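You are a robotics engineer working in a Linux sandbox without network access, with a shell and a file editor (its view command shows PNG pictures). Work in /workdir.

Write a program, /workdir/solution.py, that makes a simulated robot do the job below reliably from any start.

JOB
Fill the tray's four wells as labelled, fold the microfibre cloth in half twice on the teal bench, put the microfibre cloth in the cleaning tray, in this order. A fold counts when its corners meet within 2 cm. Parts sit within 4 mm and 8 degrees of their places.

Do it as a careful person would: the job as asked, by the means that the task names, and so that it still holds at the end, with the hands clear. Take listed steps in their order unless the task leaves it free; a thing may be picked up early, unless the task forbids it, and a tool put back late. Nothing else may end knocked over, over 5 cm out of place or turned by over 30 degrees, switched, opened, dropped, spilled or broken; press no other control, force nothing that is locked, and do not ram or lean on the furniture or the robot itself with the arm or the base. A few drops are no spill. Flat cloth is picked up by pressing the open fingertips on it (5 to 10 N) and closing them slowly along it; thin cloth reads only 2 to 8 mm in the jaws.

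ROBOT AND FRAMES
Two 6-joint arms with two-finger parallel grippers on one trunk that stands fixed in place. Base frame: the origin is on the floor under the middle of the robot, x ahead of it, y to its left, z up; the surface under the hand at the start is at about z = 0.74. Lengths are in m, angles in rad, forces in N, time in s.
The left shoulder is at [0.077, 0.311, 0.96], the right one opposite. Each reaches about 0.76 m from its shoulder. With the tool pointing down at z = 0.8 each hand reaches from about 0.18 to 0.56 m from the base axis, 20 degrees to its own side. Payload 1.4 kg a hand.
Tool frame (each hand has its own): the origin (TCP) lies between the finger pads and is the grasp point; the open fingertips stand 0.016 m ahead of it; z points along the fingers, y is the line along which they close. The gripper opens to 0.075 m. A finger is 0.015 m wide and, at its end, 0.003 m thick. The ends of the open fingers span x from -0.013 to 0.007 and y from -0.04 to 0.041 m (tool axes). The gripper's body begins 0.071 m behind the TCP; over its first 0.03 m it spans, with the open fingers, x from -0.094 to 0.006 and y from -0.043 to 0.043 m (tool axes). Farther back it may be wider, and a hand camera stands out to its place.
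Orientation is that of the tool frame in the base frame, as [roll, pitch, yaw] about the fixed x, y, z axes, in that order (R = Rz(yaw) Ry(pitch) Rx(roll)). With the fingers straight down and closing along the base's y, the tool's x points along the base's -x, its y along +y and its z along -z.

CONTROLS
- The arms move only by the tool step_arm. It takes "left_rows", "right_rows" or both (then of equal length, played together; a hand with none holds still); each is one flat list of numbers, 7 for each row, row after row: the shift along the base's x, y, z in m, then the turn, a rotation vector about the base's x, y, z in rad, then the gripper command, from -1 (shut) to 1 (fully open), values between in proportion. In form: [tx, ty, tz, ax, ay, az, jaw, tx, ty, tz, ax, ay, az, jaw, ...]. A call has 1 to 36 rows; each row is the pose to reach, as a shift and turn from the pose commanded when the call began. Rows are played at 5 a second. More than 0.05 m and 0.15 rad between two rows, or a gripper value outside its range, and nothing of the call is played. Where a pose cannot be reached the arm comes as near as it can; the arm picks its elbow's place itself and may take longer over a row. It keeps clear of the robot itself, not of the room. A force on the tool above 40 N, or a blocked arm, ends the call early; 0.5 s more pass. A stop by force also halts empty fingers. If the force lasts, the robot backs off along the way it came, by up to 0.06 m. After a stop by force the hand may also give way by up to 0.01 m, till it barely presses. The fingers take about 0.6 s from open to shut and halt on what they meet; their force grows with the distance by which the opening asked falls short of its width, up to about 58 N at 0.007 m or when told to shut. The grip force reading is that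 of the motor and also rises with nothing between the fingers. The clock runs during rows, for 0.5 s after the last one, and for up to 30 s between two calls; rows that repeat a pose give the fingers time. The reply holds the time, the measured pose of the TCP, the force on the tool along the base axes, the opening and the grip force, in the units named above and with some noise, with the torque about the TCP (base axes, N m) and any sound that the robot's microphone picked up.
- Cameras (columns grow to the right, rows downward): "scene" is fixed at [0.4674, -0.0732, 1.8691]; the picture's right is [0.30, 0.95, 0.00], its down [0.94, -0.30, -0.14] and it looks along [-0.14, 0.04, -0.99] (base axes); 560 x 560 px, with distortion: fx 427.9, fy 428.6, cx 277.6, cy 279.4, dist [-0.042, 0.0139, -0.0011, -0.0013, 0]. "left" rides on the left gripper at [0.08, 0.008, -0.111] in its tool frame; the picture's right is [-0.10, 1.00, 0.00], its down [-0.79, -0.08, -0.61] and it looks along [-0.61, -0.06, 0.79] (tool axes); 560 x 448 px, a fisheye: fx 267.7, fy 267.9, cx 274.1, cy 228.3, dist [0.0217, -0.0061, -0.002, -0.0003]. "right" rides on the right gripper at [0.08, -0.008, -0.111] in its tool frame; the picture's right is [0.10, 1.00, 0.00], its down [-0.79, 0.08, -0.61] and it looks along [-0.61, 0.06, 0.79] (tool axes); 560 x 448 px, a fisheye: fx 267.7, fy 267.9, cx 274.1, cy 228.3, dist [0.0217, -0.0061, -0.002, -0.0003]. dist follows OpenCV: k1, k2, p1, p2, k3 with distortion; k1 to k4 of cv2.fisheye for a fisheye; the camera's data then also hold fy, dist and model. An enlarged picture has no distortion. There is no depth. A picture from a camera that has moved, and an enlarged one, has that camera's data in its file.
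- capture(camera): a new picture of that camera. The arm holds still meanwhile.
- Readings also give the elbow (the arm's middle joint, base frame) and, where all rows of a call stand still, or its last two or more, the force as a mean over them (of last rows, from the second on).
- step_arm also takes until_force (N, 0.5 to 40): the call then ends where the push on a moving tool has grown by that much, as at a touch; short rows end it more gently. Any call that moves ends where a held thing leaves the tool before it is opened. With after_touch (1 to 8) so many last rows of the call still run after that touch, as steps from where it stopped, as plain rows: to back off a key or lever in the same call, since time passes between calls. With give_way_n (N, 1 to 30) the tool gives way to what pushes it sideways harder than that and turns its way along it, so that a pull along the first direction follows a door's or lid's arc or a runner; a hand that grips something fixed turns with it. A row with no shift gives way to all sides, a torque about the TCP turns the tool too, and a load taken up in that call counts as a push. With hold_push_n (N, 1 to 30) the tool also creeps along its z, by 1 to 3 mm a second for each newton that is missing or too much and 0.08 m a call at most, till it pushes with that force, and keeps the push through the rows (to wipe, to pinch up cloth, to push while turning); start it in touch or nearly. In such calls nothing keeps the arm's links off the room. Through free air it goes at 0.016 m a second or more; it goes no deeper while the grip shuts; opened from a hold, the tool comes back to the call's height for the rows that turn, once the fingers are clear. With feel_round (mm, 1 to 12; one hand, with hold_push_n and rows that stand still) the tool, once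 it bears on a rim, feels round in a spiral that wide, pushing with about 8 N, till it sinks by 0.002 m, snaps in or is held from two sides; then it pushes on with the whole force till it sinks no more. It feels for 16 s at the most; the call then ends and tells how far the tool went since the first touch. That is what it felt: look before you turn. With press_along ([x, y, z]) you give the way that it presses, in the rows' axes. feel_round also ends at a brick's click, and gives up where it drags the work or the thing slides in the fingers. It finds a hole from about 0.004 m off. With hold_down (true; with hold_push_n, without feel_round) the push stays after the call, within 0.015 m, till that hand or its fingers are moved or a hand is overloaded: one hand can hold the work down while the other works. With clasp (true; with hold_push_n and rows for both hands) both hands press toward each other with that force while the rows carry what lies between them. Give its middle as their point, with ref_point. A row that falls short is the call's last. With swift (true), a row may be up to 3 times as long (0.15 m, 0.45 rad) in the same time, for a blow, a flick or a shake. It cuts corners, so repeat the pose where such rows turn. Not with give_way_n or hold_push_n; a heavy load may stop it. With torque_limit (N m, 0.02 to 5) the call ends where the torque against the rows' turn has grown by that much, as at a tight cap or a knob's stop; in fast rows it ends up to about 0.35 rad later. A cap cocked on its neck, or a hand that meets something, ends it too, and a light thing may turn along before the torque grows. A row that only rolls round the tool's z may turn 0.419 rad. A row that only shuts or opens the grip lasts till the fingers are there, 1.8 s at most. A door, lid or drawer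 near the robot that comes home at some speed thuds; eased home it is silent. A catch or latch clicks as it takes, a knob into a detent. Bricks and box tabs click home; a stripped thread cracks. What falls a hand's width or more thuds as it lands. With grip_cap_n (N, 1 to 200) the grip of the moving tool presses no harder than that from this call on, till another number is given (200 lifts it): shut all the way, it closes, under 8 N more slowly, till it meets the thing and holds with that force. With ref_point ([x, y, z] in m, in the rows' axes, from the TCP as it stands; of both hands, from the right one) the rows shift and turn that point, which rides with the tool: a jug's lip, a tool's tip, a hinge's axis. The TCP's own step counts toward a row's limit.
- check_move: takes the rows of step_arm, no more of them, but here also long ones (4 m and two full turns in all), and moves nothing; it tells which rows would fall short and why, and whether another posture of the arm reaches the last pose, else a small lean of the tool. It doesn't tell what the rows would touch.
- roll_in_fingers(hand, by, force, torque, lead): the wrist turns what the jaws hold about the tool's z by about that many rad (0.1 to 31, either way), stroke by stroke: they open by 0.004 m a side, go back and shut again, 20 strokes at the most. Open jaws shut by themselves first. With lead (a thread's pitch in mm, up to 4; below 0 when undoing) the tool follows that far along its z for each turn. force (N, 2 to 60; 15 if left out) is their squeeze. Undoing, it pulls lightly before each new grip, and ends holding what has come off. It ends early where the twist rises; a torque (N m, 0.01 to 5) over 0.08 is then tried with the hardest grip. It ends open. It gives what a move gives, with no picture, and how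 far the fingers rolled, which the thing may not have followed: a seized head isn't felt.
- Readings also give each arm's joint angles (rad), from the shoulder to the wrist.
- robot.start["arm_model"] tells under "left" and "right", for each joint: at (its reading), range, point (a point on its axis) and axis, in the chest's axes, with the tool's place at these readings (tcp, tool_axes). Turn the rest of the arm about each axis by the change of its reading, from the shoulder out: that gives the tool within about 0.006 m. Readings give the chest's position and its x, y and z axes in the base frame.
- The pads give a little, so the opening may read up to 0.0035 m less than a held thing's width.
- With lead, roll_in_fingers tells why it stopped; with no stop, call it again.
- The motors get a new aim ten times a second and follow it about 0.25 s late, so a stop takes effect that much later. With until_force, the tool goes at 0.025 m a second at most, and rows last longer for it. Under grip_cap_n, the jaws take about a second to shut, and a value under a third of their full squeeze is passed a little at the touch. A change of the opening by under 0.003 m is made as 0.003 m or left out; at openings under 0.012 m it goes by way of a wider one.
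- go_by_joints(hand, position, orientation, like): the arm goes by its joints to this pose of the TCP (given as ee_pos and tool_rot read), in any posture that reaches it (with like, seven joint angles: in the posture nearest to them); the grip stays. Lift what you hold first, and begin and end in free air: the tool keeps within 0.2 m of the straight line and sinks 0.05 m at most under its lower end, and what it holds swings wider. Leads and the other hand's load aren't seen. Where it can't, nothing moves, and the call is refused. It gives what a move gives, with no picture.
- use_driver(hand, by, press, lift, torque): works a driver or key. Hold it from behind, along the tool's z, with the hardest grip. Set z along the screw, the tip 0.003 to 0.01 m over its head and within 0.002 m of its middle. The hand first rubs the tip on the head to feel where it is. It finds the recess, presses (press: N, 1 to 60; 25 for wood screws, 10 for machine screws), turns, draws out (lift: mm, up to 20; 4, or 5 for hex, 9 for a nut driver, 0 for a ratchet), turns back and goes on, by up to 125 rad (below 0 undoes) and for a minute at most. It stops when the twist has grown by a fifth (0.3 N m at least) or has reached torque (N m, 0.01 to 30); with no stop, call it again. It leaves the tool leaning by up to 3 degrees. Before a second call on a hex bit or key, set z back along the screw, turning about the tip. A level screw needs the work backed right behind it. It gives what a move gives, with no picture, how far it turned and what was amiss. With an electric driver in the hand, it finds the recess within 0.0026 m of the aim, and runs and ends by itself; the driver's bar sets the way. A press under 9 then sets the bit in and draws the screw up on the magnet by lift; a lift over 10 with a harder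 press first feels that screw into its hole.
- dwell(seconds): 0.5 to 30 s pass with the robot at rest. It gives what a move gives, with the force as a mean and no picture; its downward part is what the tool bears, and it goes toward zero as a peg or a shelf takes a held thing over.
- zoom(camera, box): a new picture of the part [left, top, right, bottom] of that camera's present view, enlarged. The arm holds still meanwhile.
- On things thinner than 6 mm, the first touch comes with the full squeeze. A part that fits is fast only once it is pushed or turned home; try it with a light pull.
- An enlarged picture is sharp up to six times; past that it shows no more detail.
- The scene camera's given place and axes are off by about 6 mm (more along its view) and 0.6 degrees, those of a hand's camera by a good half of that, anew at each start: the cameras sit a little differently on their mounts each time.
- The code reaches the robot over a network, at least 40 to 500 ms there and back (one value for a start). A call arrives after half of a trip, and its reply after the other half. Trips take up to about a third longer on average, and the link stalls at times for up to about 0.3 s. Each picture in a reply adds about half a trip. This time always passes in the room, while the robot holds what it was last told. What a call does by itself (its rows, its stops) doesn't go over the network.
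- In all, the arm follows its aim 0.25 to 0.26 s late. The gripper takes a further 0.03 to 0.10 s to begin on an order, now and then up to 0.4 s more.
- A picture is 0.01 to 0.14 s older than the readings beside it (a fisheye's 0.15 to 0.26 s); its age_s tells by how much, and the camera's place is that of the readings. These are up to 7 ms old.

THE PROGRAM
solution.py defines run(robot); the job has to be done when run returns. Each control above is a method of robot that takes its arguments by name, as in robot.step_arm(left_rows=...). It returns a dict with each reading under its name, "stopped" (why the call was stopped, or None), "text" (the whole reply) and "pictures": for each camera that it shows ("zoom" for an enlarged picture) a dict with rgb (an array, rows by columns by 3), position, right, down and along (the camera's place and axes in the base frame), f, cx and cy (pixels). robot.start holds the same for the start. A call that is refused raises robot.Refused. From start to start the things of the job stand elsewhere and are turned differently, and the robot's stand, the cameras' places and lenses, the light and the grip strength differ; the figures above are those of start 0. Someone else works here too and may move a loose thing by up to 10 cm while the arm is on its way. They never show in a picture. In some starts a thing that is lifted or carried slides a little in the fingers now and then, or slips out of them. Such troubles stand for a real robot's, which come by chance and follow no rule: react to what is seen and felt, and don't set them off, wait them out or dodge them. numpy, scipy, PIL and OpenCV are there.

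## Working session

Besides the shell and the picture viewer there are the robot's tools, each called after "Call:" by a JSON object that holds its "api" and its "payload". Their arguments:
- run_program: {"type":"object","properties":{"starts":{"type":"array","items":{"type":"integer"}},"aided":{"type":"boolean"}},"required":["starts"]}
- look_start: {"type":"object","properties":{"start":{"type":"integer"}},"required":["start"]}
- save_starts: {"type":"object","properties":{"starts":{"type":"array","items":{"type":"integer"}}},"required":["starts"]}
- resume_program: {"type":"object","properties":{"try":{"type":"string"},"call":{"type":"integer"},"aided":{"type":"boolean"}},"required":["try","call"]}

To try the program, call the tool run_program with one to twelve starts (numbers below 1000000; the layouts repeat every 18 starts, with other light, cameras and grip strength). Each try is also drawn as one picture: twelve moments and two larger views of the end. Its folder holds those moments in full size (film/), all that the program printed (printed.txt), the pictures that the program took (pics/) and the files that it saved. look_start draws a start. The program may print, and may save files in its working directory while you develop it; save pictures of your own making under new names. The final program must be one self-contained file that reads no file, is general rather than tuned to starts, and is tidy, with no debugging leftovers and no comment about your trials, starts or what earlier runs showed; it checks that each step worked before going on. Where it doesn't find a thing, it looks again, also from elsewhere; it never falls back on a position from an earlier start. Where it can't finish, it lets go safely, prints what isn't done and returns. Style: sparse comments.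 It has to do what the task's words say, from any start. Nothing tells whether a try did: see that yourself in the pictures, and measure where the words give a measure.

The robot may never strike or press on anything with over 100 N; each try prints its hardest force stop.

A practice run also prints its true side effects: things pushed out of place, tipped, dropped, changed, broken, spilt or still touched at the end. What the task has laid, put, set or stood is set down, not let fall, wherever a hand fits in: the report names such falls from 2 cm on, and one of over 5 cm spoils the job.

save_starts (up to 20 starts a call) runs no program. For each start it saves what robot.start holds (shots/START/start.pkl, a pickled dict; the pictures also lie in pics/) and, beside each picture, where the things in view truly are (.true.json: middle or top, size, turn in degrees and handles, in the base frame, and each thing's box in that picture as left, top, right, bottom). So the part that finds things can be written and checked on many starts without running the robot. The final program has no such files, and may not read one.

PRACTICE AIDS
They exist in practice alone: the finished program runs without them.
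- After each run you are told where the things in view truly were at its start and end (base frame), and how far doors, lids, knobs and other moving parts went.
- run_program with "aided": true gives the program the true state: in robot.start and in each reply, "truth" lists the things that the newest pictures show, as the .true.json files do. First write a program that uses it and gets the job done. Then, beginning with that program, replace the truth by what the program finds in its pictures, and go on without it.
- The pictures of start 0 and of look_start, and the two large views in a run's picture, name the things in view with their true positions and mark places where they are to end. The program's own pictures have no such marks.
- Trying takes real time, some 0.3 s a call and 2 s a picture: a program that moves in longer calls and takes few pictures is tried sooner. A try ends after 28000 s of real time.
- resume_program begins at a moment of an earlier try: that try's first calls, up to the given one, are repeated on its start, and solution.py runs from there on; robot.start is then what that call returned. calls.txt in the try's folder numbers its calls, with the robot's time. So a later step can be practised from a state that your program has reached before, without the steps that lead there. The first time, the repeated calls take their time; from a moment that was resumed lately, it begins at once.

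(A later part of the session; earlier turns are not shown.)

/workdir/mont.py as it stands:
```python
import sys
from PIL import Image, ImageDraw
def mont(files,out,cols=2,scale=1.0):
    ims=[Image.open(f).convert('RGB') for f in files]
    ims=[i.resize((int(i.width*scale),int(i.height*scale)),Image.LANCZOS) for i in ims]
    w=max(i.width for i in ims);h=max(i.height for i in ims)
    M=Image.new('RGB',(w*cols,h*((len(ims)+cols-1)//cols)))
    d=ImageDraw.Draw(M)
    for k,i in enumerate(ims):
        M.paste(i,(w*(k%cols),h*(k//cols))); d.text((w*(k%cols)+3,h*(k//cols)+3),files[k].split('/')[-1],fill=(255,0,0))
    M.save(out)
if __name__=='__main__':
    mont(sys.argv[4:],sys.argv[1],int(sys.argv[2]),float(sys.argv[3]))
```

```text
# ---------------------------------------------------------------- seeing the cloth

def yellow(rgb):
    r, g, b = channels(rgb)
    return (b < 0.7 * g) & (g > 0.66 * r) & (g < 1.04 * r) & (r > 35)


def cloth_mask(view, bridge=None):
    mask = ndimage.binary_opening(yellow(view.rgb))
    if bridge is not None:
        mask = cv2.fillConvexPoly(mask.astype(np.uint8), view.project(bridge).astype(np.int32), 1) > 0
    labels, count = ndimage.label(mask)
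    if not count:
        return mask
    return ndimage.binary_fill_holes(labels == np.bincount(labels.ravel())[1:].argmax() + 1)


def outline(view, z=BENCH + 0.001, bridge=None):
    """The cloth's outline on the bench, counter-clockwise, or None; a bridge joins parts that the hands divide."""
    mask = cloth_mask(view, bridge)
    if mask.sum() < 200:
        return None
    fine = cv2.resize(cv2.GaussianBlur(mask.astype(np.float32), (0, 0), 0.6), None, fx=2, fy=2) > 0.4
    contour = max(cv2.findContours(fine.astype(np.uint8), cv2.RETR_EXTERNAL, cv2.CHAIN_APPROX_NONE)[0], key=len)
    points = view.ground(contour[:, 0] / 2 - 0.25, z)
    return points if cv2.contourArea(points[:, :2].astype(np.float32), True) > 0 else points[::-1]


def sharp_corner(points, outward):
    """The outline's corner that sticks out farthest in a direction."""
    i = np.argmax(points @ outward)
    ring = np.roll(points, -i, 0)
    lines = []
    for side in (ring[:len(ring) // 2], ring[:len(ring) // 2:-1]):
        reach = np.maximum.accumulate(norm(side - ring[0]))
        near = side[(reach > 0.003) & (reach < 0.016), :2]
        if len(near) < 5:
            return ring[0]
        lines.append((near.mean(0), np.linalg.svd(near - near.mean(0), full_matrices=False)[2][0]))
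    (a, u), (b, v) = lines
    M = np.array([u, -v]).T
    if abs(np.linalg.det(M)) < 0.5:
        return ring[0]
    corner = at(a + u * np.linalg.solve(M, b - a)[0], ring[0, 2])
    return corner if norm(corner - ring[0]) < 0.005 else ring[0]


def quad(points, ahead=0.0):
    """Corners near left, near right, far right and far left, as seen along the heading ahead."""
    turn = np.radians(cv2.minAreaRect(points[:, :2].astype(np.float32) * 1000)[2])
    turn = ahead + wrap(4 * (turn - ahead)) / 4
    return np.array([sharp_corner(points, heading(turn + k * np.pi / 4)) for k in (3, 5, 7, 1)])


class Sheet:
    """The cloth as it lies, seen from above with the arms out of the way."""

    def __init__(self, rig, ahead=0.0):
        self.rig = rig
        for _ in range(3):
            rig.park(*rig.arms)
            rough = outline(rig.overhead())
            if rough is not None:
                self.frame = np.vstack([rough + 0.03 * way for way in circle(4)])
                self.view = rig.overhead(self.frame)
                self.points = outline(self.view)
                if self.points is not None:
                    break
        else:
            raise Trouble('the cloth is not to be seen')
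        self.area = cv2.contourArea(self.points[:, :2].astype(np.float32) * 1000) / 1e6
        self.corners = near_left, near_right, far_right, far_left = quad(self.points, ahead)
        self.centre = self.corners.mean(0)
        self.across = unit(far_left - far_right + near_left - near_right)
        self.along = np.cross(self.across, UP)
        self.depth = (far_left + far_right - near_left - near_right) @ self.along / 2
        self.width = (far_left + near_left - far_right - near_right) @ self.across / 2

    def is_rectangle(self, within):
        sides = np.array([[-1, 1], [-1, -1], [1, -1], [1, 1]]) * [self.depth / 2, self.width / 2]
        ideal = self.centre + sides @ np.array([self.along, self.across])
        return norm(self.corners - ideal).max() < within and abs(self.area / (self.depth * self.width) - 1) < 0.08

    def check_unmoved(self):
        view = self.rig.overhead(self.frame)
        inward = unit(self.centre - self.points)
        inner, outer = (view.project(self.points + way * 0.008 * inward) for way in (1, -1))
        bench, cloth = (mask(view.rgb).astype(np.float32) for mask in (teal, yellow))
        wrong = sample(bench, inner).sum() + sample(cloth, outer).sum()
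        if wrong > 0.1 * (sample(cloth, inner).sum() + sample(bench, outer).sum()):
            raise Trouble('the cloth is no longer where it was')
```

```bash
cd /workdir; cat src/70_fold.py; cat dev.py exp.py build.sh harness.py
```

```text
# ---------------------------------------------------------------- handling the cloth

SIDE = 0.317
LAYER = 0.0013
WIDE = 0.074


def left_of(ahead):
    return heading(ahead + np.pi / 2)


def toe(R):
    """From the TCP to the fingertips' lowest point."""
    return R @ [np.clip(0.0015 - 0.08 * R[2, 0], -0.004, 0.007), 0.0, 0.0155]


def fingertips(arm):
    p, R = arm.pose()
    return p + toe(R)


def land(rig, spots, jaw, force, sheet):
    """Press the fingertips on spots of a sheet, given with the hands' rotations; returns the aims that do so."""
    poses = {arm: (spot - toe(R), R) for arm, (spot, R) in spots.items()}
    rig.swing({arm: (at(p, 0.85), R, jaw) for arm, (p, R) in poses.items()})
    for arm in poses:
        rig.look(arm)
    rig.play({arm: line(arm.state(), (p + 0.03 * UP, R, jaw)) + line((p + 0.03 * UP, R, jaw), (p + 0.007 * UP, R, jaw), 0.008)
              for arm, (p, R) in poses.items()})
    rig.settle({arm: (p + 0.005 * UP, R) for arm, (p, R) in poses.items()}, 0.001, 4)
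    sheet.check_unmoved()
    aims = {}
    for arm, (p, R) in poses.items():
        steps = arm.aims(line(arm.state(), (p, R, jaw), 0.006))
        push = arm.strain(-force * UP)
        aims[arm] = steps + [(steps[-1][0] + push * min(1, k / 3), jaw) for k in range(1, 6)]
    rig.send(aims, free=False, grip_cap_n=200)
    say('landed',*[np.round((fingertips(a)-spots[a][0])*1e3,1) for a in spots])
    return {arm: steps[-1][0] for arm, steps in aims.items()}


def gather(rig, aims, pace, wait=None):
    """Close the fingers slowly while they push; a stop drops the push, so it is put back."""
    for _ in range(5):
        starts = {arm: arm.opening + 3 * pace * (arm is wait) for arm in aims}
        count = int(max(starts.values()) / pace) + 5
        if not rig.send({arm: [(aim, float(np.clip(starts[arm] - k * pace, 0, arm.opening))) for k in range(count)]
                         for arm, aim in aims.items()}, free=False):
            return
        wait = None


def holding(arm, layers=1):
    return 0.0008 * layers < arm.opening < 0.016


class Grip:
    """Hands on one edge of the cloth, moved as one through stations.

    A station is the fingertips' middle, the cloth's heading and the fingers' lean along it.
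    """

    def __init__(self, rig, arms, ahead):
        self.rig, self.arms = rig, arms
        middle, back = np.mean([fingertips(arm) for arm in arms], axis=0), rot(-ahead * UP)
        self.seats = {arm: (back @ (arm.pose()[0] - middle), back @ arm.pose()[1]) for arm in arms}
        self.station = np.r_[middle, ahead, 0.0]

    def poses(self, station):
        turns = {arm: rot(station[3] * UP) @ rot([0, -station[4] * (0.7 if arm.side > 0 else 1), 0]) for arm in self.arms}
        return {arm: (station[:3] + turns[arm] @ p, turns[arm] @ R, 0.0) for arm, (p, R) in self.seats.items()}

    def reaches(self, station):
        return all(reaches(arm, [pose], 0.006) for arm, pose in self.poses(station).items())

    def carry(self, stations, step=0.02):
        """Go through stations, leaning more where the reach needs it."""
        rows = [self.station]
        for goal in stations:
            change = goal - rows[-1]
            count = int(max(norm(change[:3]) / step, np.abs(change[3:5]).max() / 0.07)) + 1
            rows += list(rows[-1] + change * np.arange(1, count + 1)[:, None] / count)
        rows = np.array(rows[1:])
        for row in rows:
            while not self.reaches(row) and row[4] < 1.1:
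                row[4] += 0.05
        apart = np.abs(np.arange(len(rows))[:, None] - np.arange(len(rows)))
        rows[:, 4] = (rows[:, 4] - 0.07 * apart).max(1)
        stop = self.rig.play({arm: [self.poses(row)[arm] for row in rows] for arm in self.arms})
        self.station = rows[-1]
        self.check(stop)

    def swerve(self, middle, ahead):
        """Draw the edge round to a new middle and heading while the hands keep their own."""
        paths = {arm: [] for arm in self.arms}
        for arm, (p, R, _) in self.poses(self.station).items():
            tips = p + toe(R) - self.station[:3]
            for s in np.arange(1, 21) / 20:
                turned = rot(s * (ahead - self.station[3]) * UP) @ tips
                paths[arm].append((p + s * (middle - self.station[:3]) + turned - tips, R, 0.0))
        self.station[3] = ahead
        self.check(self.rig.play(paths))

    def check(self, stop):
        if stop and stop != 'out of reach':
            raise Trouble(stop)
        if not all(holding(arm) for arm in self.arms):
            raise Trouble('the cloth is not in the hand')

    def let_go(self, jaw):
        opened = {arm: (p + jaw / 2 * abs(R[2, 1]) * UP, R, jaw) for arm in self.arms for p, R in [arm.pose()]}
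        if self.rig.play({arm: line(arm.state(), pose, rows=4) for arm, pose in opened.items()}, rest=2):
            self.rig.grip({arm: jaw for arm in self.arms})
        back = -heading(self.station[3])
        self.rig.play({arm: route([arm.state(), (p - 0.03 * R[:, 2] + 0.02 * back, R, jaw),
                                   (p - 0.03 * R[:, 2] + 0.02 * back + 0.04 * arm.side * Y * (arm.side > 0) + 0.08 * UP, R, jaw)], step=0.012)
                       for arm, (p, R, _) in opened.items()})


def upright(arm, spot):
    """The hand's rotation that reaches a spot with the least lean."""
    leans = [tool(bearing(spot - arm.shoulder), lean) for lean in (0.12, 0.3, 0.5, 0.7)]
    return next((R for R in leans if reaches(arm, [(spot + h * UP, R, 0) for h in (0.015, 0.11)], 0.015)), leans[-1])


def slide(rig, sheet, paths, jaw=0.0, force=5):
    """Press on a sheet and drag it; a path holds the fingertips' places with the hand's rotations."""
    land(rig, {arm: path[0] for arm, path in paths.items()}, jaw, force, sheet)
    aims = {}
    for arm, path in paths.items():
        p, R = arm.pose()
        poses = [(at(spot, fingertips(arm)[2]) - toe(Q), Q, jaw) for spot, Q in path[1:]]
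        steps, push = arm.aims(route([(p, R, jaw)] + poses, step=0.008, turn=0.06)), arm.strain(-force * UP)
        aims[arm] = [(aim + push, jaw) for aim, _ in steps + steps[-1:] * 2]
    rig.send(aims, free=False)
    rig.rise(*paths)


def draw_near(room, sheet, goal):
    """Slide the open cloth to a place with two fingertips."""
    shift, paths = at(goal - sheet.centre, 0), {}
    for arm, corner in zip(room.rig.arms, sheet.corners):
        spot = at(corner + 0.03 * (sheet.along - arm.side * sheet.across), BENCH + LAYER)
        while room.margin(spot + shift) < 0.02 or (spot + shift)[0] < 0.29:
            spot += 0.005 * sheet.along
        R = upright(arm, spot)
        paths[arm] = [(spot, R), (spot + shift + 0.007 * unit(shift), R)]
    slide(room.rig, sheet, paths)


def spread(rig, strip):
    """Pull the folded cloth's ends apart."""
    ends = strip.corners[[0, 3]].mean(0), strip.corners[[1, 2]].mean(0)
    way, slack = unit(ends[0] - ends[1]), SIDE - norm(strip.corners[3] - strip.corners[2])
    paths = {}
    for arm, end in zip(rig.arms, ends):
        spot = at(end - arm.side * 0.045 * way + 0.015 * strip.along, BENCH + 2 * LAYER)
        pull = arm.side * (slack / 2 + 0.012) * way
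        R = upright(arm, spot + pull * (arm is rig.right))
        paths[arm] = [(spot, R), (spot + pull, R)]
    slide(rig, strip, paths)


def shift_folded(room, sheet, goal, ahead, layers):
    """Slide and turn the folded cloth under the open fingertips."""
    arm, turn = room.rig.right, ahead - bearing(sheet.along)
    start, end = at(sheet.centre, BENCH + layers * LAYER), goal + 0.006 * unit(at(goal - sheet.centre, 0))
    for lean in (0.1, 0.3, 0.5, 0.7):
        yaw = bearing(sheet.centre - arm.shoulder) - turn / 2
        path = [(start + s * (end - start), tool(yaw + s * turn, lean)) for s in np.linspace(0, 1, 6)]
        if reaches(arm, [(p + h * UP, R, 0) for p, R in path for h in (0.015, 0.1)], 0.008):
            break
    slide(room.rig, sheet, {arm: path}, WIDE, 6)


def first_pinches(rig, sheet):
    ahead = bearing(sheet.along)
    return {arm: (at(ends.mean(0) - arm.side * 0.022 * sheet.across, BENCH + LAYER), tool(ahead - arm.side * np.pi / 2, tilt))
            for arm, ends, tilt in zip(rig.arms, (sheet.corners[[0, 3]], sheet.corners[[1, 2]]), (-0.03, 0.14))}


def within_reach(room, sheet):
    return all(reaches(arm, [(spot + h * UP, R, 0) for h in (0.016, 0.12)], 0.012)
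               and room.hand_clearance([(spot - toe(R) + 0.002 * UP, R, WIDE)]) > 0.005
               for arm, (spot, R) in first_pinches(room.rig, sheet).items())


def first_fold(room, sheet):
    """Pinch the middle line at both ends, lift it and lay the two halves down together."""
    rig = room.rig
    gather(rig, land(rig, first_pinches(rig, sheet), WIDE, 8, sheet), 0.005, wait=rig.right)
    say('pinched',*[round(a.opening*1e3,1) for a in rig.arms]); v=rig.overhead(sheet.frame); dump('g1',v,[fingertips(a) for a in rig.arms],sheet.corners,corners(rig))
    if not all(holding(arm) for arm in rig.arms):
        raise Trouble('the fingers missed the cloth')
    grip = Grip(rig, rig.arms, bearing(sheet.along))
    grip.carry([grip.station + [0, 0, 0.15, 0, 0]], 0.015)
    checkpoint((room,grip),rig,'h1')
    lay_first(room, grip)


def lay_first(room, grip):
    end = np.array([0.412, np.clip(room.tray.p[1] + 0.335, 0.04, 0.075), BENCH])
    lay = [np.r_[end + run * heading(0.8) + height * UP, 0.8, 0.65]
           for run, height in ((0.2, 0.155), (0.195, 0.128), (0.12, 0.103), (0, 0.014))]
    grip.carry(lay[:1])
    grip.carry(lay[1:], 0.012)
    say('laid1',cloth_truth(room.rig,0.8,True))
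    grip.swerve(np.array([end[0] + 0.04, end[1] - 0.04, BENCH + 0.012]), 1.19)
    grip.let_go(0.03)


def flat(ahead):
    """The left hand on its side, to close on an edge that runs along the heading ahead."""
    return rot(ahead * UP) @ rot([-1.05, 0, 0]) @ DOWN


def blade(p, R, jaw):
    """The pose that has the lower finger's leading corner at a point."""
    return p - R @ [0.008, jaw / 2, 0.017], R, jaw


def open_edge(rig, strip):
    """The strip's open edge as the scene camera shows it, from its left corner to its right."""
    view = rig.overhead(strip.frame); save(view,'edge%d'%rig.robot.n)
    bridge = strip.centre + np.array([[-0.04, 0.07], [-0.04, -0.07], [0, -0.07], [0, 0.07]]) @ np.array([strip.along, strip.across])
    points = outline(view, BENCH + 0.002, bridge)
    ends = [sharp_corner(points, strip.along + 0.7 * side * strip.across) for side in (1, -1)]
    first, last = (norm(points - end).argmin() for end in ends)
    rig.closed = [sharp_corner(points, -strip.along + 1.2 * side * strip.across) for side in (1, -1)]
    return np.vstack([ends[0], np.roll(points, -last, 0)[:(first - last) % len(points)][::-1], ends[1]])


def face_edge(rig, middle, ahead):
    """Bring the left camera in front of the open edge."""
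    arm = rig.left
    for turn in ahead + np.arange(0, 1, 0.05):
        pose = at(middle, 0.82) + 0.09 * left_of(turn), tool(turn - np.pi / 2, 0.7), OPEN
        if reaches(arm, [pose], 0.01):
            rig.swing({arm: pose})
            rig.look(arm)
            return
    raise OutOfReach('the left hand cannot reach the open edge')


def edge_in_space(rig, edge, tag=None):
    """Where the left camera sees the cloth begin, along the scene camera's lines of sight to the edge."""
    middle = edge[len(edge) // 2]
    view = rig.look(rig.left, edge[norm(edge - middle) < 0.075] + 0.012 * UP)
    if tag: save(view,tag)
    _, g, b = cv2.GaussianBlur(view.rgb.astype(np.float32), (0, 0), 1.2).transpose(2, 0, 1)
    mask = (b + 2 < 0.75 * g) & (g > 0.13 * np.percentile(g, 75))
    heights = np.arange(-0.006, 0.07, 0.0005)
    sight = rig.scene.p - edge
    lines = edge[:, None] + (sight / sight[:, 2:])[:, None] * heights[:, None]
    seen = ndimage.binary_opening(sample(mask.astype(np.float32), view.project(lines)) > 0.5, np.ones((1, 2)))
    first = np.where(view.inside(view.project(edge), 3) & seen.any(1), seen.argmax(1), 12)
    out = ndimage.gaussian_filter1d(lines[np.arange(len(edge)), ndimage.median_filter(first, 7)], 3, axis=0, mode='nearest')
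    if tag:
        im=view.rgb.copy()
        for u in view.project(out): cv2.circle(im,tuple(int(k) for k in u),1,(255,0,0),-1)
        cv2.imwrite(tag+'_m.png',im[...,::-1]); dump(tag,edge,out,view)
    return out


class SecondGrip(Grip):
    """The right hand's pinch on the folded edge and the left hand's clamp on the open one.

    The pinch has drawn a loop into the jaws, so the clamp leads it by that much, at the station's last angle from above.
    """

    LOOP = 0.033

    def __init__(self, rig, ahead, span):
        self.rig, self.arms, self.span = rig, rig.arms, span
        self.turns = [rot(-ahead * UP) @ arm.pose()[1] for arm in rig.arms]
        self.station = np.r_[fingertips(rig.right) + (span / 2 - 0.012) * left_of(ahead), ahead, 0.0, 0.0]

    def poses(self, station):
        middle, (ahead, lean, swing) = station[:3], station[3:]
        left, right = (rot(ahead * UP) @ rot([0, -share * lean, 0]) @ R for share, R in zip((0.3, 1), self.turns))
        half = self.span / 2 * left_of(ahead)
        lead = self.LOOP * (np.cos(swing) * UP - np.sin(swing) * heading(ahead))
        tips = rot(ahead * UP) @ rot([0, -lean, 0]) @ toe(self.turns[1])
        return {self.rig.left: blade(middle + half + lead, left, 0.0), self.rig.right: (middle - half - tips, right, 0.0)}

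    def let_go(self, jaw):
        left, right = self.arms
        (p, R), (q, Q) = left.pose(), right.pose()
        tip, out, back = p + R @ [0.008, 0, 0.017], left_of(self.station[3] - 0.1), -heading(self.station[3])
        q = q + jaw / 2 * abs(Q[2, 1]) * UP
        self.rig.play({left: line(left.state(), blade(tip, R, 0.016), rows=4), right: line(right.state(), (q, Q, jaw), rows=4)}, rest=2)
        q = q - 0.03 * Q[:, 2] + 0.02 * back
        self.rig.play({left: route([left.state(), blade(tip + 0.035 * out, R, 0.016), blade(tip + 0.05 * out + 0.08 * UP, R, 0.016)], step=0.012),
                       right: route([right.state(), (q, Q, jaw), (q + 0.01 * back + 0.08 * UP, Q, jaw)], step=0.012)})


def pinch_fold(room, strip):
    """Pinch the middle of the folded edge."""
    rig, arm = room.rig, room.rig.right
    spot = at(strip.centre - (strip.depth / 2 - 0.02) * strip.along, BENCH + 2 * LAYER)
    gather(rig, land(rig, {arm: (spot, tool(bearing(strip.along), 0.6))}, WIDE, 9, strip), 0.012)
    say('pinched',round(arm.opening*1e3,1),cloth_truth(rig,bearing(strip.along),True))
    checkpoint((room,strip),rig,'o')


def raise_arch(room, strip):
    """Lift the pinch until the open edge arches at its middle; returns the middle and the edge's heading."""
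    rig, arm = room.rig, room.rig.right
    p, R = arm.pose()
    face_edge(rig, strip.centre + strip.depth / 2 * strip.along, bearing(-strip.across))
    for height, gap in ((0.05, 0.016), (0.06, 0.014), (0.07, 0.012), (0.08, 0.009)):
        if rig.move(arm, p + height * UP, R, 0.0, step=0.008) or not holding(arm, 3):
< truncated lines 313-331 >
...d cannot reach the open edge')
    R, into = flat(turn), -left_of(turn)
    rig.swing({arm: blade(spot - 0.035 * into + 0.05 * UP, R, WIDE)})
    rig.move(arm, *blade(spot - 0.025 * into + 0.004 * UP, R, WIDE), step=0.015)
    rig.settle({arm: blade(spot - 0.015 * into, R, WIDE)}, 0.001, 3)
    rig.move(arm, *blade(spot + 0.016 * into, R, WIDE), step=0.006)
    top = middle + 0.016 * into
    rig.move(arm, *blade(top, R, WIDE), step=0.006)
    for _ in range(3):
        jaw = arm.opening
        if not rig.play({arm: [blade(top, R, jaw * max(0, 1 - k / 8)) for k in range(1, 11)]}, free=False):
            break
    rig.move(arm, *blade(at(top, max(top[2] + 0.015, BENCH + 0.06)), R, 0.0), step=0.008)
    if arm.opening < 0.002:
        raise Trouble('the fingers missed the open edge')
    edge, (p, R) = open_edge(rig, strip), arm.pose()
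    way = unit(edge[-1] - edge[0]); tip=p+R@[0.008,0,0.001]
    off = ((edge[0] + edge[-1]) / 2 - p - R @ [0.008, 0, 0.001]) @ way - 0.003
    say('level',int((tip[2]-BENCH)*1e3),'true',np.round((corners(rig)[[3,0,2,1]]-tip)@way*1e3),'seen',np.round((edge[[0,-1]]-tip)@way*1e3,1),'off %.1f'%(off*1e3),'M',np.round((np.array(rig.closed)-fingertips(rig.right))@way*1e3,1),'hands',np.round((tip-fingertips(rig.right))@way*1e3,1),'open %.1f'%(arm.opening*1e3))
    return off


def let_down(rig):
    """Lower the cloth to the bench, open the hands and draw them back."""
    poses = {}
    for arm in rig.arms:
        p, R = arm.pose()
        if fingertips(arm)[2] < BENCH + 0.2:
            poses[arm] = p - max(0, fingertips(arm)[2] - BENCH - 0.012) * UP * (arm.jaw < 0.01), R
    jaws = {arm: max(arm.jaw, 0.02 if abs(R[2, 1]) > 0.5 else 0.04) for arm, (_, R) in poses.items()}
    opened = {arm: (p + (jaws[arm] - arm.jaw) / 2 * R[:, 1] * np.sign(R[2, 1]) * (abs(R[2, 1]) > 0.5), R, jaws[arm])
              for arm, (p, R) in poses.items()}
    if poses:
        rig.play({arm: line(arm.state(), (p, R, arm.jaw), 0.012) for arm, (p, R) in poses.items()})
        if rig.play({arm: line(arm.state(), pose, rows=4) for arm, pose in opened.items()}, rest=2):
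            rig.grip(jaws)
        rig.play({arm: line(arm.state(), (p - 0.045 * R[:, 2], R, jaw), 0.012) for arm, (p, R, jaw) in opened.items()})


def second_fold(room, strip, within):
    """Lift the strip by the middles of both long edges and lay its halves down together."""
    rig = room.rig
    pinch_fold(room, strip)
    middle, ahead = raise_arch(room, strip)
    if abs(clamp_edge(room, strip, middle, ahead)) > within:
        raise Trouble('the clamp is not on the middle of the open edge')
    grip = SecondGrip(rig, ahead, strip.depth - 0.039)
    rig.play({arm: line(arm.state(), pose, 0.01, rows=6) for arm, pose in grip.poses(grip.station).items()})
    checkpoint((room,strip,grip),rig,'g2')
    lay_second(room, grip)


def lay_second(room, grip):
    end = np.array([0.365, 0.06, BENCH])
    grip.carry([np.r_[at(grip.station, BENCH + 0.15), grip.station[3:]]], 0.015)
    lay = [np.r_[end + run * X + height * UP, 0, lean, swing] for run, height, lean, swing in
           ((0.22, 0.15, 0.1, 0), (0.22, 0.118, 0.1, 0), (0.17, 0.1, 0.2, 0.1), (0.1, 0.055, 0.45, 0.7),
            (0.04, 0.018, 0.75, 1.35), (0, 0.012, 0.8, 1.45))]
    grip.carry(lay[:2])
    cloth_truth(room.rig,0,True); p,R=room.rig.left.pose(); say('hang',np.round((corners(room.rig)-p-R@[0.008,0,0.001])*1e3).astype(int).T.tolist(),np.round((corners(room.rig)[:,2]-BENCH)*1e3))
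    grip.carry(lay[2:], 0.012)
    say('laid2',cloth_truth(room.rig,0,True,'l'))
    checkpoint((room,grip),room.rig,'l2')
    grip.let_go(0.036)


def take_packet(room, packet, roll=0.003):
    """Pin the packet near its right side with one finger and shove that side against it with the other."""
    rig, arm = room.rig, room.rig.right
    offsets = (packet.points - packet.centre) @ np.array([packet.along, packet.across]).T
    side = offsets[np.abs(offsets[:, 0]) < 0.012, 1].min()
    pin = at(packet.centre + (side + 0.025) * packet.across, BENCH + 0.004)

    def pose(jaw):
        R = rot(bearing(packet.along) * UP) @ rot([np.arctan2(roll, max(jaw, 0.012)), 0, 0]) @ tool(0, 0.2)
        return pin - toe(R) - jaw / 2 * R[:, 1], R, jaw

    p, R, jaw = pose(0.032)
    land(rig, {arm: (p + toe(R), R)}, jaw, 6, packet)
    Z=lambda t: save(rig.look(arm,pin+0.01*UP+np.array([0.04*packet.across,-0.05*packet.across,0.03*UP])),'p'+t)
    Z('1')
    push = arm.strain(-6 * UP)
    for _ in range(4):
        path = [pose(max(0.0, arm.opening - 0.003 * k)) for k in range(1, int(arm.opening / 0.003) + 5)]
        if not rig.send({arm: [(aim + push, jaw) for aim, jaw in arm.aims(path)]}, free=False):
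            break
    Z('2')
    say('took',round(arm.opening*1e3,1),cloth_truth(rig,bearing(packet.along),True))


def drag_into_tray(room):
    rig, arm, tray = room.rig, room.rig.right, room.tray
    start, R = fingertips(arm), arm.pose()[1]
    turned = tool(bearing(tray.R[:, 0]), 0.1)
    sway = np.clip(0.3 * (tray.place(Tray.BASIN) - start) @ tray.R[:, 0], -0.025, 0.025)
    stations = [start + 0.025 * UP - 0.015 * Y] + [tray.place(Tray.BASIN + step) for step in
                ([sway, 0.125, 0.045], [0.6 * sway, 0.06, 0.04], [0, -0.025, 0.018], [0, -0.058, 0.006])]
    turns = [R, turned, turned, turned, turned]
    path = [(p - toe(Q), Q, 0.0) for p, Q in zip(stations, turns)]
    stop = rig.play({arm: route([arm.state()] + path[:3], step=0.012)})
    say('rim',stop,cloth_truth(rig,0,True,'t1'))
    stop = rig.play({arm: route([arm.state()] + path[3:], step=0.012)})
    say('intray',stop,round(arm.opening*1e3,1),cloth_truth(rig,0,True))
    p, R = arm.pose()
    opened = p - 0.008 * R[:, 1], R, 0.028
    rig.play({arm: line(arm.state(), opened, rows=4)}, rest=2)
    rig.play({arm: line(opened, (opened[0] + 0.06 * UP, R, 0.028), 0.01)})
import sys; sys.path.insert(0,'/workdir')
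from core import *
from harness import *
def plough(rig):
    L=rig.left; rig.overhead()
    todo=sorted([np.array(rig.robot.truth[n]['centre']) for n in ('air blower','screen cleaner','dust brush','swab tube') if n in rig.robot.truth],key=lambda p:-p[1])
    for p in todo:
        if p[1]>0.42 or p[0]<0.27 or p[0]>0.63: continue
        R=tool(0,0.2 if p[0]<0.48 else 0.75); a=np.array([p[0],p[1]-0.06,0.765]); b=np.array([p[0]-0.02,0.49,0.765])
        try:
            rig.swing({L:(a+0.11*UP,R,0.0)}); rig.play({L:route([L.state(),(a,R,0.0),(b,R,0.0),(b+0.11*UP,R,0.0)],step=0.04)},rest=0)
        except Trouble as e: say(e)
def bare(robot):
    rig=Rig(Spy(robot)); rig.calibrate(); room=Room(rig); room.find_tray(); plough(rig)
    for t in room.things: t.stowed=True
    room.set_tray(room.tray); return room
def tell(tag,s,true=True): say(tag,np.round(s.centre[:2]*1e3),np.round([s.depth*1e3,s.width*1e3,np.degrees(bearing(s.along)),s.area*1e3]),s.is_rectangle(0.015),cloth_truth(s.rig,bearing(s.along)) if true else '')
def fold1(room):
    rig=room.rig
    for _ in range(3):
        s=Sheet(rig); tell('sheet',s,False)
        if within_reach(room,s): break
        draw_near(room,s,np.array([0.45,np.clip(s.centre[1],room.tray.p[1]+0.31,0.08),0]))
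    first_fold(room,s)
    s=Sheet(rig,1.22); save(s.view,'strip'); tell('STRIP',s); checkpoint((room,s),rig,'f1'); return s
def fold2(room,s,tols=(0.0035,0.0035,0.005,1)):
    rig=room.rig
    for tol in tols:
        try:
            second_fold(room,s,tol); break
        except Trouble as e:
            say('AGAIN',e); let_down(rig)
            for k in range(2):
                s=Sheet(rig,1.22); tell('pleat',s); save(s.view,'pl%d'%rig.robot.n)
                if norm(s.corners[3]-s.corners[2])>SIDE-0.012: break
                spread(rig,s)
            else: s=Sheet(rig,1.22); tell('pleat',s)
    s=Sheet(room.rig); save(s.view,'e'); tell('END',s); checkpoint((room,s),room.rig,'f2')
    dump('K',rig.overhead(s.corners[3]+0.06*circle(4)),s.corners,corners(rig)); return s
def rel(rig,tag,pic=None):
    cloth_truth(rig,0,True,pic); C=corners(rig); c=np.array(rig.robot.truth['microfibre cloth']['centre'])
    say(tag,'open %.1f'%(rig.right.opening*1e3),'hd %d'%np.degrees(bearing(C.mean(0)-c)),cloth_truth(rig,bearing(C.mean(0)-c)-0.73))
def transfer(room,s,**k):
    rig,tray=room.rig,room.tray; rel(rig,'before')
    shift_folded(room,s,tray.place(np.array([Tray.BASIN[0],0.235,0])),bearing(tray.R[:,1]),4)
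    s=Sheet(rig); tell('turned',s,False); save(s.view,'t0'); rel(rig,'turned'); checkpoint((room,s),rig,'t0')
    take_packet(room,s,**k); drag_into_tray(room)
    s=Sheet(room.rig); save(s.view,'t2'); tell('TRAY',s,False); rel(rig,'TRAY'); say('basin',np.round(room.tray.place(Tray.BASIN)[:2]*1e3))
from dev import *
def shot(rig,tag):
    rig.overhead(); C=corners(rig); save(rig.overhead(at(C.mean(0),0.745)+0.06*circle(4)),'k'+tag)
    say(tag,cloth_truth(rig,0.15))
def rel(rig,tag,pic=None):
    cloth_truth(rig,0,True,pic); C=corners(rig); c=np.array(rig.robot.truth['microfibre cloth']['centre'])
    say(tag,'open %.1f'%(rig.right.opening*1e3),'hd %d'%np.degrees(bearing(C.mean(0)-c)),cloth_truth(rig,bearing(C.mean(0)-c)-0.73))
def tug(room,packet,spot,shift,force=4):
    rig,arm=room.rig,room.rig.left
    land(rig,{arm:(spot,tool(bearing(packet.along),0.3))},0.0,force,packet)
    save(rig.look(arm,spot+0.03*circle(4)),'u1')
    p,R=arm.pose(); path=arm.aims(line((p,R,0.0),(p+shift+0.004*unit(shift),R,0.0),0.004)); push=arm.strain(-force*UP)
    rig.send({arm:[(a+push,0.0) for a,_ in path+path[-1:]*2]},free=False)
    say('tug',np.round(shift*1e3),np.round((arm.pose()[0]-p)*1e3,1)); save(rig.look(arm,spot+0.03*circle(4)),'u2')
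    rig.rise(arm)
def tow(room,packet,mode):
    rig,arm,tray=room.rig,room.rig.right,room.tray
    ahead=bearing(packet.along); off=(packet.points-packet.centre)@np.array([packet.along,packet.across]).T
    if mode=='nose':
        spot=packet.centre+(off[np.abs(off[:,1])<0.04,0].min()+0.022)*packet.along; yaw=ahead; L=0.11
        keys=[(-0.037,0.135,0.042),(-0.037,0.06,0.04),(-0.037,-0.02,0.02),(-0.037,-0.062,0.008)]
    else:
        diag=unit(packet.corners[3]-packet.corners[1]); spot=packet.points[(packet.points@diag).argmin()]
        O=packet.centre-packet.depth/2*packet.along-packet.width/2*packet.across
        spot=O+0.036*diag; yaw=bearing(diag); L=0.12
        keys=[(-0.105,0.145,0.042),(-0.1,0.07,0.042),(-0.05,-0.025,0.035),(0.025,-0.062,0.01)]
    spot=at(spot,BENCH+(0.003 if mode=='nose' else 0.001))
    gather(rig,land(rig,{arm:(spot,tool(yaw,0.15))},WIDE if mode!='nose' else 0.06,9,packet),0.008)
    rel(rig,'took','t0')
    start,R=fingertips(arm),arm.pose()[1]
    stations=[start,start+0.022*UP-0.012*heading(yaw)]+[tray.place(np.array(k)) for k in keys]
    pts=[p for p,_,_ in route([(s,R,0) for s in stations],step=0.008)]
    tail=at(start,0)+L*heading(yaw); path=[]
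    for p in pts:
        way=unit(tail-at(p,0)); tail=at(p,0)+L*way
        turn=min(bearing(way),bearing(p-arm.shoulder)+1.9); Q=rot(0.15*np.cross(unit(at(p-arm.shoulder,0)),UP))@tool(turn,0)
        path.append((p-toe(Q),Q,0.0))
    say('final heading',np.degrees(bearing(way)),'clear',room.hand_clearance(path[-12:]))
    n=len(path); i=next(i for i,p in enumerate(pts) if norm(p-stations[2])<1e-6)+1; j=next(i for i,p in enumerate(pts) if norm(p-stations[4])<1e-6)+1
    for k,part in enumerate((path[:i],path[i:j],path[j:])):
        stop=rig.play({arm:part}); rel(rig,'tow%d %s'%(k,stop),'t%d'%(k+1))
    p,R=arm.pose(); rig.play({arm:line(arm.state(),(p,R,0.035),rows=4)},rest=2); rig.play({arm:line((p,R,0.035),(p+0.08*UP,R,0.035),0.01)})
    s=Sheet(rig); save(s.view,'t4'); rel(rig,'TRAY')
#!/bin/bash
cd /workdir
(cat src/10_base.py; echo "from harness import say,save,checkpoint,truth,dump,cloth_truth,corners"; cat src/[2-8]*.py) > core.py
import pickle, numpy as np, time, traceback, os, glob
np.set_printoptions(precision=4,suppress=True,linewidth=200)
def say(*a):
    with open('dev.txt','a') as f: print(*a,file=f)
class Spy:
    def __init__(s,r): s.r=r; s.start=r.start; s.Refused=r.Refused; s.n=0; s.truth={}; s.t=0; s.keep(r.start)
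    def keep(s,x):
        for t in x.get('truth',[]) or []: s.truth[t['name']]=t
        s.t=x.get('t',s.t)
    def __getattr__(s,name):
        if name.startswith('__'): raise AttributeError(name)
        f=getattr(s.r,name)
        def g(**k):
            x=f(**k); s.n+=1; s.keep(x); s.last=x
            extra=[l for l in x['text'].split('\n') if not l.startswith(('t:','left_','right_','chest','left joints','right joints','taken','every row')) and 'times;' not in l and not l.startswith('stops so far')]
            if extra: say(f'   [{s.n} {name} t={s.t}]',extra)
            return x
        return g
def checkpoint(obj,rig,tag):
    r=rig.robot; rig.robot=None
    pickle.dump(obj,open(f'cp_{tag}.pkl','wb')); rig.robot=r
    say('CHECKPOINT',tag,'call',r.n,'t',r.t)
def restore(robot,path):
    obj=pickle.load(open('/workdir/runs/'+path,'rb')); rig=getattr(obj,'rig',obj); rig.robot=Spy(robot)
    import core
    for a in rig.arms: a.__dict__.setdefault('friction',core.FRICTION)
    return obj
def save(view,name):
    import cv2
    cv2.imwrite(name+'.png',view.rgb[...,::-1])
def st(arm,tag=''):
    from core import yaw_tilt
    p,R=arm.pose()
    say(f'{tag} {arm.name[0]} p',p,'yt',np.round(np.degrees(yaw_tilt(R)),1),'roll %.1f'%np.degrees(R[2,1]),'F',arm.force,'open %.1f g %.1f'%(arm.opening*1e3,arm.grip),'lag',np.round((arm.aim-arm.q)*1e3))
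def corners(rig): return np.array(rig.robot.truth['microfibre cloth']['own_corners'])
def truth(rig,th):
    t=rig.robot.truth.get(th.name); return 'true %s tilt %s'%(np.round(np.array(t['centre'])*1e3).astype(int),t.get('tilt')) if t else '-'
def dump(tag,*objs):
    n=len(glob.glob('dump_*')); pickle.dump(objs,open(f'dump_{n}_{tag}.pkl','wb'))
def cloth_truth(rig,th,fresh=False,tag=None):
    from core import rot,UP,at,BENCH
    if fresh or tag:
        t=rig.robot.truth.get('microfibre cloth'); c=np.array(t['centre'] if t else [0.45,0.08,0.74])
        v=rig.overhead(at(c,0.75)+np.array([[0.17,0.17,0],[-0.17,-0.17,0],[0.17,-0.17,0],[-0.17,0.17,0]]))
        if tag: save(v,tag)
    if 'microfibre cloth' not in rig.robot.truth: return '-'
    C=corners(rig); D=np.round((C-C.mean(0))@rot(th*UP)*1e3).astype(int); G=np.linalg.norm(C[:,None]-C[None],axis=-1)*1e3
    return 'max %2d pairs %2d %2d along %s across %s up %s mid %s'%(G.max(),G[0,3],G[1,2],D[:,0],D[:,1],np.round((C[:,2]-BENCH)*1e3).astype(int),np.round(C.mean(0)[:2]*1e3).astype(int))
def startno(): return int(os.getcwd().split('start')[-1].split('_')[0])
def guarded(f):
    def run(robot):
        try: f(robot)
        except Exception: say(traceback.format_exc()[-700:])
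    return run
def load(robot,run,tag):
    p=sorted(glob.glob('/workdir/runs/%s_start%d/cp_%s.pkl'%(run,startno(),tag)))[-1]
    obj=pickle.load(open(p,'rb')); first=obj[0] if isinstance(obj,tuple) else obj; getattr(first,'rig',first).robot=Spy(robot); return obj
```

```bash
cd /workdir; sed -n 305,335p src/70_fold.py; sed -n 232,270p src/30_arm.py; cat sum.sh zm.sh; wc -l src/*
```

```text
def raise_arch(room, strip):
    """Lift the pinch until the open edge arches at its middle; returns the middle and the edge's heading."""
    rig, arm = room.rig, room.rig.right
    p, R = arm.pose()
    face_edge(rig, strip.centre + strip.depth / 2 * strip.along, bearing(-strip.across))
    for height, gap in ((0.05, 0.016), (0.06, 0.014), (0.07, 0.012), (0.08, 0.009)):
        if rig.move(arm, p + height * UP, R, 0.0, step=0.008) or not holding(arm, 3):
            raise Trouble('the fingers missed the cloth')
        edge = edge_in_space(rig, open_edge(rig, strip), 'arch')
        run = np.r_[0, np.cumsum(norm(np.diff(edge, axis=0)))]
        way, middle = unit(at(edge[-1] - edge[0], 0)), edge[np.searchsorted(run, run[-1] / 2)]
        over = np.abs((edge - middle) @ way - 0.008) < 0.011
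        say('arch',height,'length',int(run[-1]*1e3),'sep',int(norm(edge[-1]-edge[0])*1e3),'middle',np.round((middle-(edge[0]+edge[-1])/2)@way*1e3,1),int((middle[2]-BENCH)*1e3),'apex',int((edge[edge[:,2].argmax()]-middle)@way*1e3),int((edge[:,2].max()-BENCH)*1e3),'clear',int((edge[over,2].min()-BENCH)*1e3),cloth_truth(rig,bearing(way))[:20])
        if edge[over, 2].min() > BENCH + gap:
            return middle, bearing(way)
    raise Trouble('the open edge does not rise')


def clamp_edge(room, strip, middle, ahead):
    """Clamp both layers of the open edge and lift them; returns how far the edge's middle lies beyond the clamp."""
    rig, arm = room.rig, room.rig.left
    spot, turn = at(middle, BENCH + 0.005), ahead
    while not reaches(arm, [blade(spot + z * UP + out * left_of(turn), flat(turn), WIDE) for z in (0, 0.06) for out in (0.04, -0.02)], 0.003):
        turn += 0.03
        if turn > ahead + 0.9:
            raise OutOfReach('the left hand cannot reach the open edge')
    R, into = flat(turn), -left_of(turn)
    rig.swing({arm: blade(spot - 0.035 * into + 0.05 * UP, R, WIDE)})
    rig.move(arm, *blade(spot - 0.025 * into + 0.004 * UP, R, WIDE), step=0.015)
    rig.settle({arm: blade(spot - 0.015 * into, R, WIDE)}, 0.001, 3)
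        if stop and "row's line" in stop:
            here = arm.chain.pose(arm.q)[0]
            ends = [start] + [step[0] for step in steps]
            dense = [a + (b - a) * s for a, b in zip(ends, ends[1:]) for s in np.linspace(0, 1, 10)]
            arm.aim = min(dense, key=lambda q: norm(arm.chain.pose(q)[0] - here))
        elif stop:
            arm.aim = arm.q.copy()
        elif free and arm.lag() < 0.035:
            lag = arm.aim - arm.q - arm.droop
            last_step = steps[-1][0] - ([start] + [s[0] for s in steps if np.any(s[0] != steps[-1][0])])[-1]
            led = (np.abs(arm.q - before) > 0.003) & (lag * last_step > 0) & (np.abs(lag) > 0.4 * arm.friction)
            change = np.where(led | (np.abs(lag) > arm.friction), 0.7 * (lag - np.sign(lag) * arm.friction), 0)
            arm.droop = np.clip(arm.droop + np.clip(change, -0.015, 0.015), -0.05, 0.05)
        if stop:
            arm.jaw = arm.opening if steps[-1][1] > arm.opening else max(steps[-1][1], 0.0)

    def allows(self, arm, path):
        """Whether the robot finds a swing to a path's start, and the path, within reach and clear of its body."""
        q, steps = None, []
        for p, R, jaw in path:
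            q = arm.joints(p, R, q)
            if q is None:
                return False
            steps += [{arm: (aim, jaw)} for aim in ([q] if steps else np.linspace(arm.aim, q, 8)[1:])]
        try:
            return 'fall short' not in self.robot.check_move(**self._rows(steps))['text']
        except self.robot.Refused:
            return True

    def play(self, paths, rest=1, **options):
        aims = {}
        for arm, path in paths.items():
            before = path[-2] if len(path) > 1 else arm.state()
            ease = [line(before, path[-1], 1, 1, 10)[i] for i in (5, 8, 9)]
            far = norm(path[-1][0] - before[0]) > 0.008 or norm(rotvec(path[-1][1] @ before[1].T)) > 0.03
            aims[arm] = arm.aims(path[:-1] + ease if far else path)
        count = max(len(a) for a in aims.values()) + rest
        return self.send({arm: a + a[-1:] * (count - len(a)) for arm, a in aims.items()}, **options)

#!/bin/bash
for r in $(ls -d /workdir/runs/* | tail -$1); do echo "== $(basename $r)"; grep -E "${2:-FOLD1|slip|^hang|^laid|^END|step_arm|OutOfReach:|Trouble:|Error}" $r/dev.txt | grep -v "out of reach" | cut -c1-${W:-150}; done
#!/bin/bash
# zm.sh N cols scale names...
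n=$1; c=$2; s=$3; shift 3; rm -f /workdir/tmp/m.png
python /workdir/mont.py /workdir/tmp/m.png $c $s $(for r in $(ls -d /workdir/runs/* | tail -$n); do for f in "$@"; do echo $r/$f.png; done; done)
   143 src/10_base.py
   192 src/20_cam.py
   456 src/30_arm.py
   155 src/40_fit.py
   141 src/45_things.py
   110 src/50_room.py
   402 src/55_wells.py
    93 src/60_sheet.py
   437 src/70_fold.py
  2129 total
```

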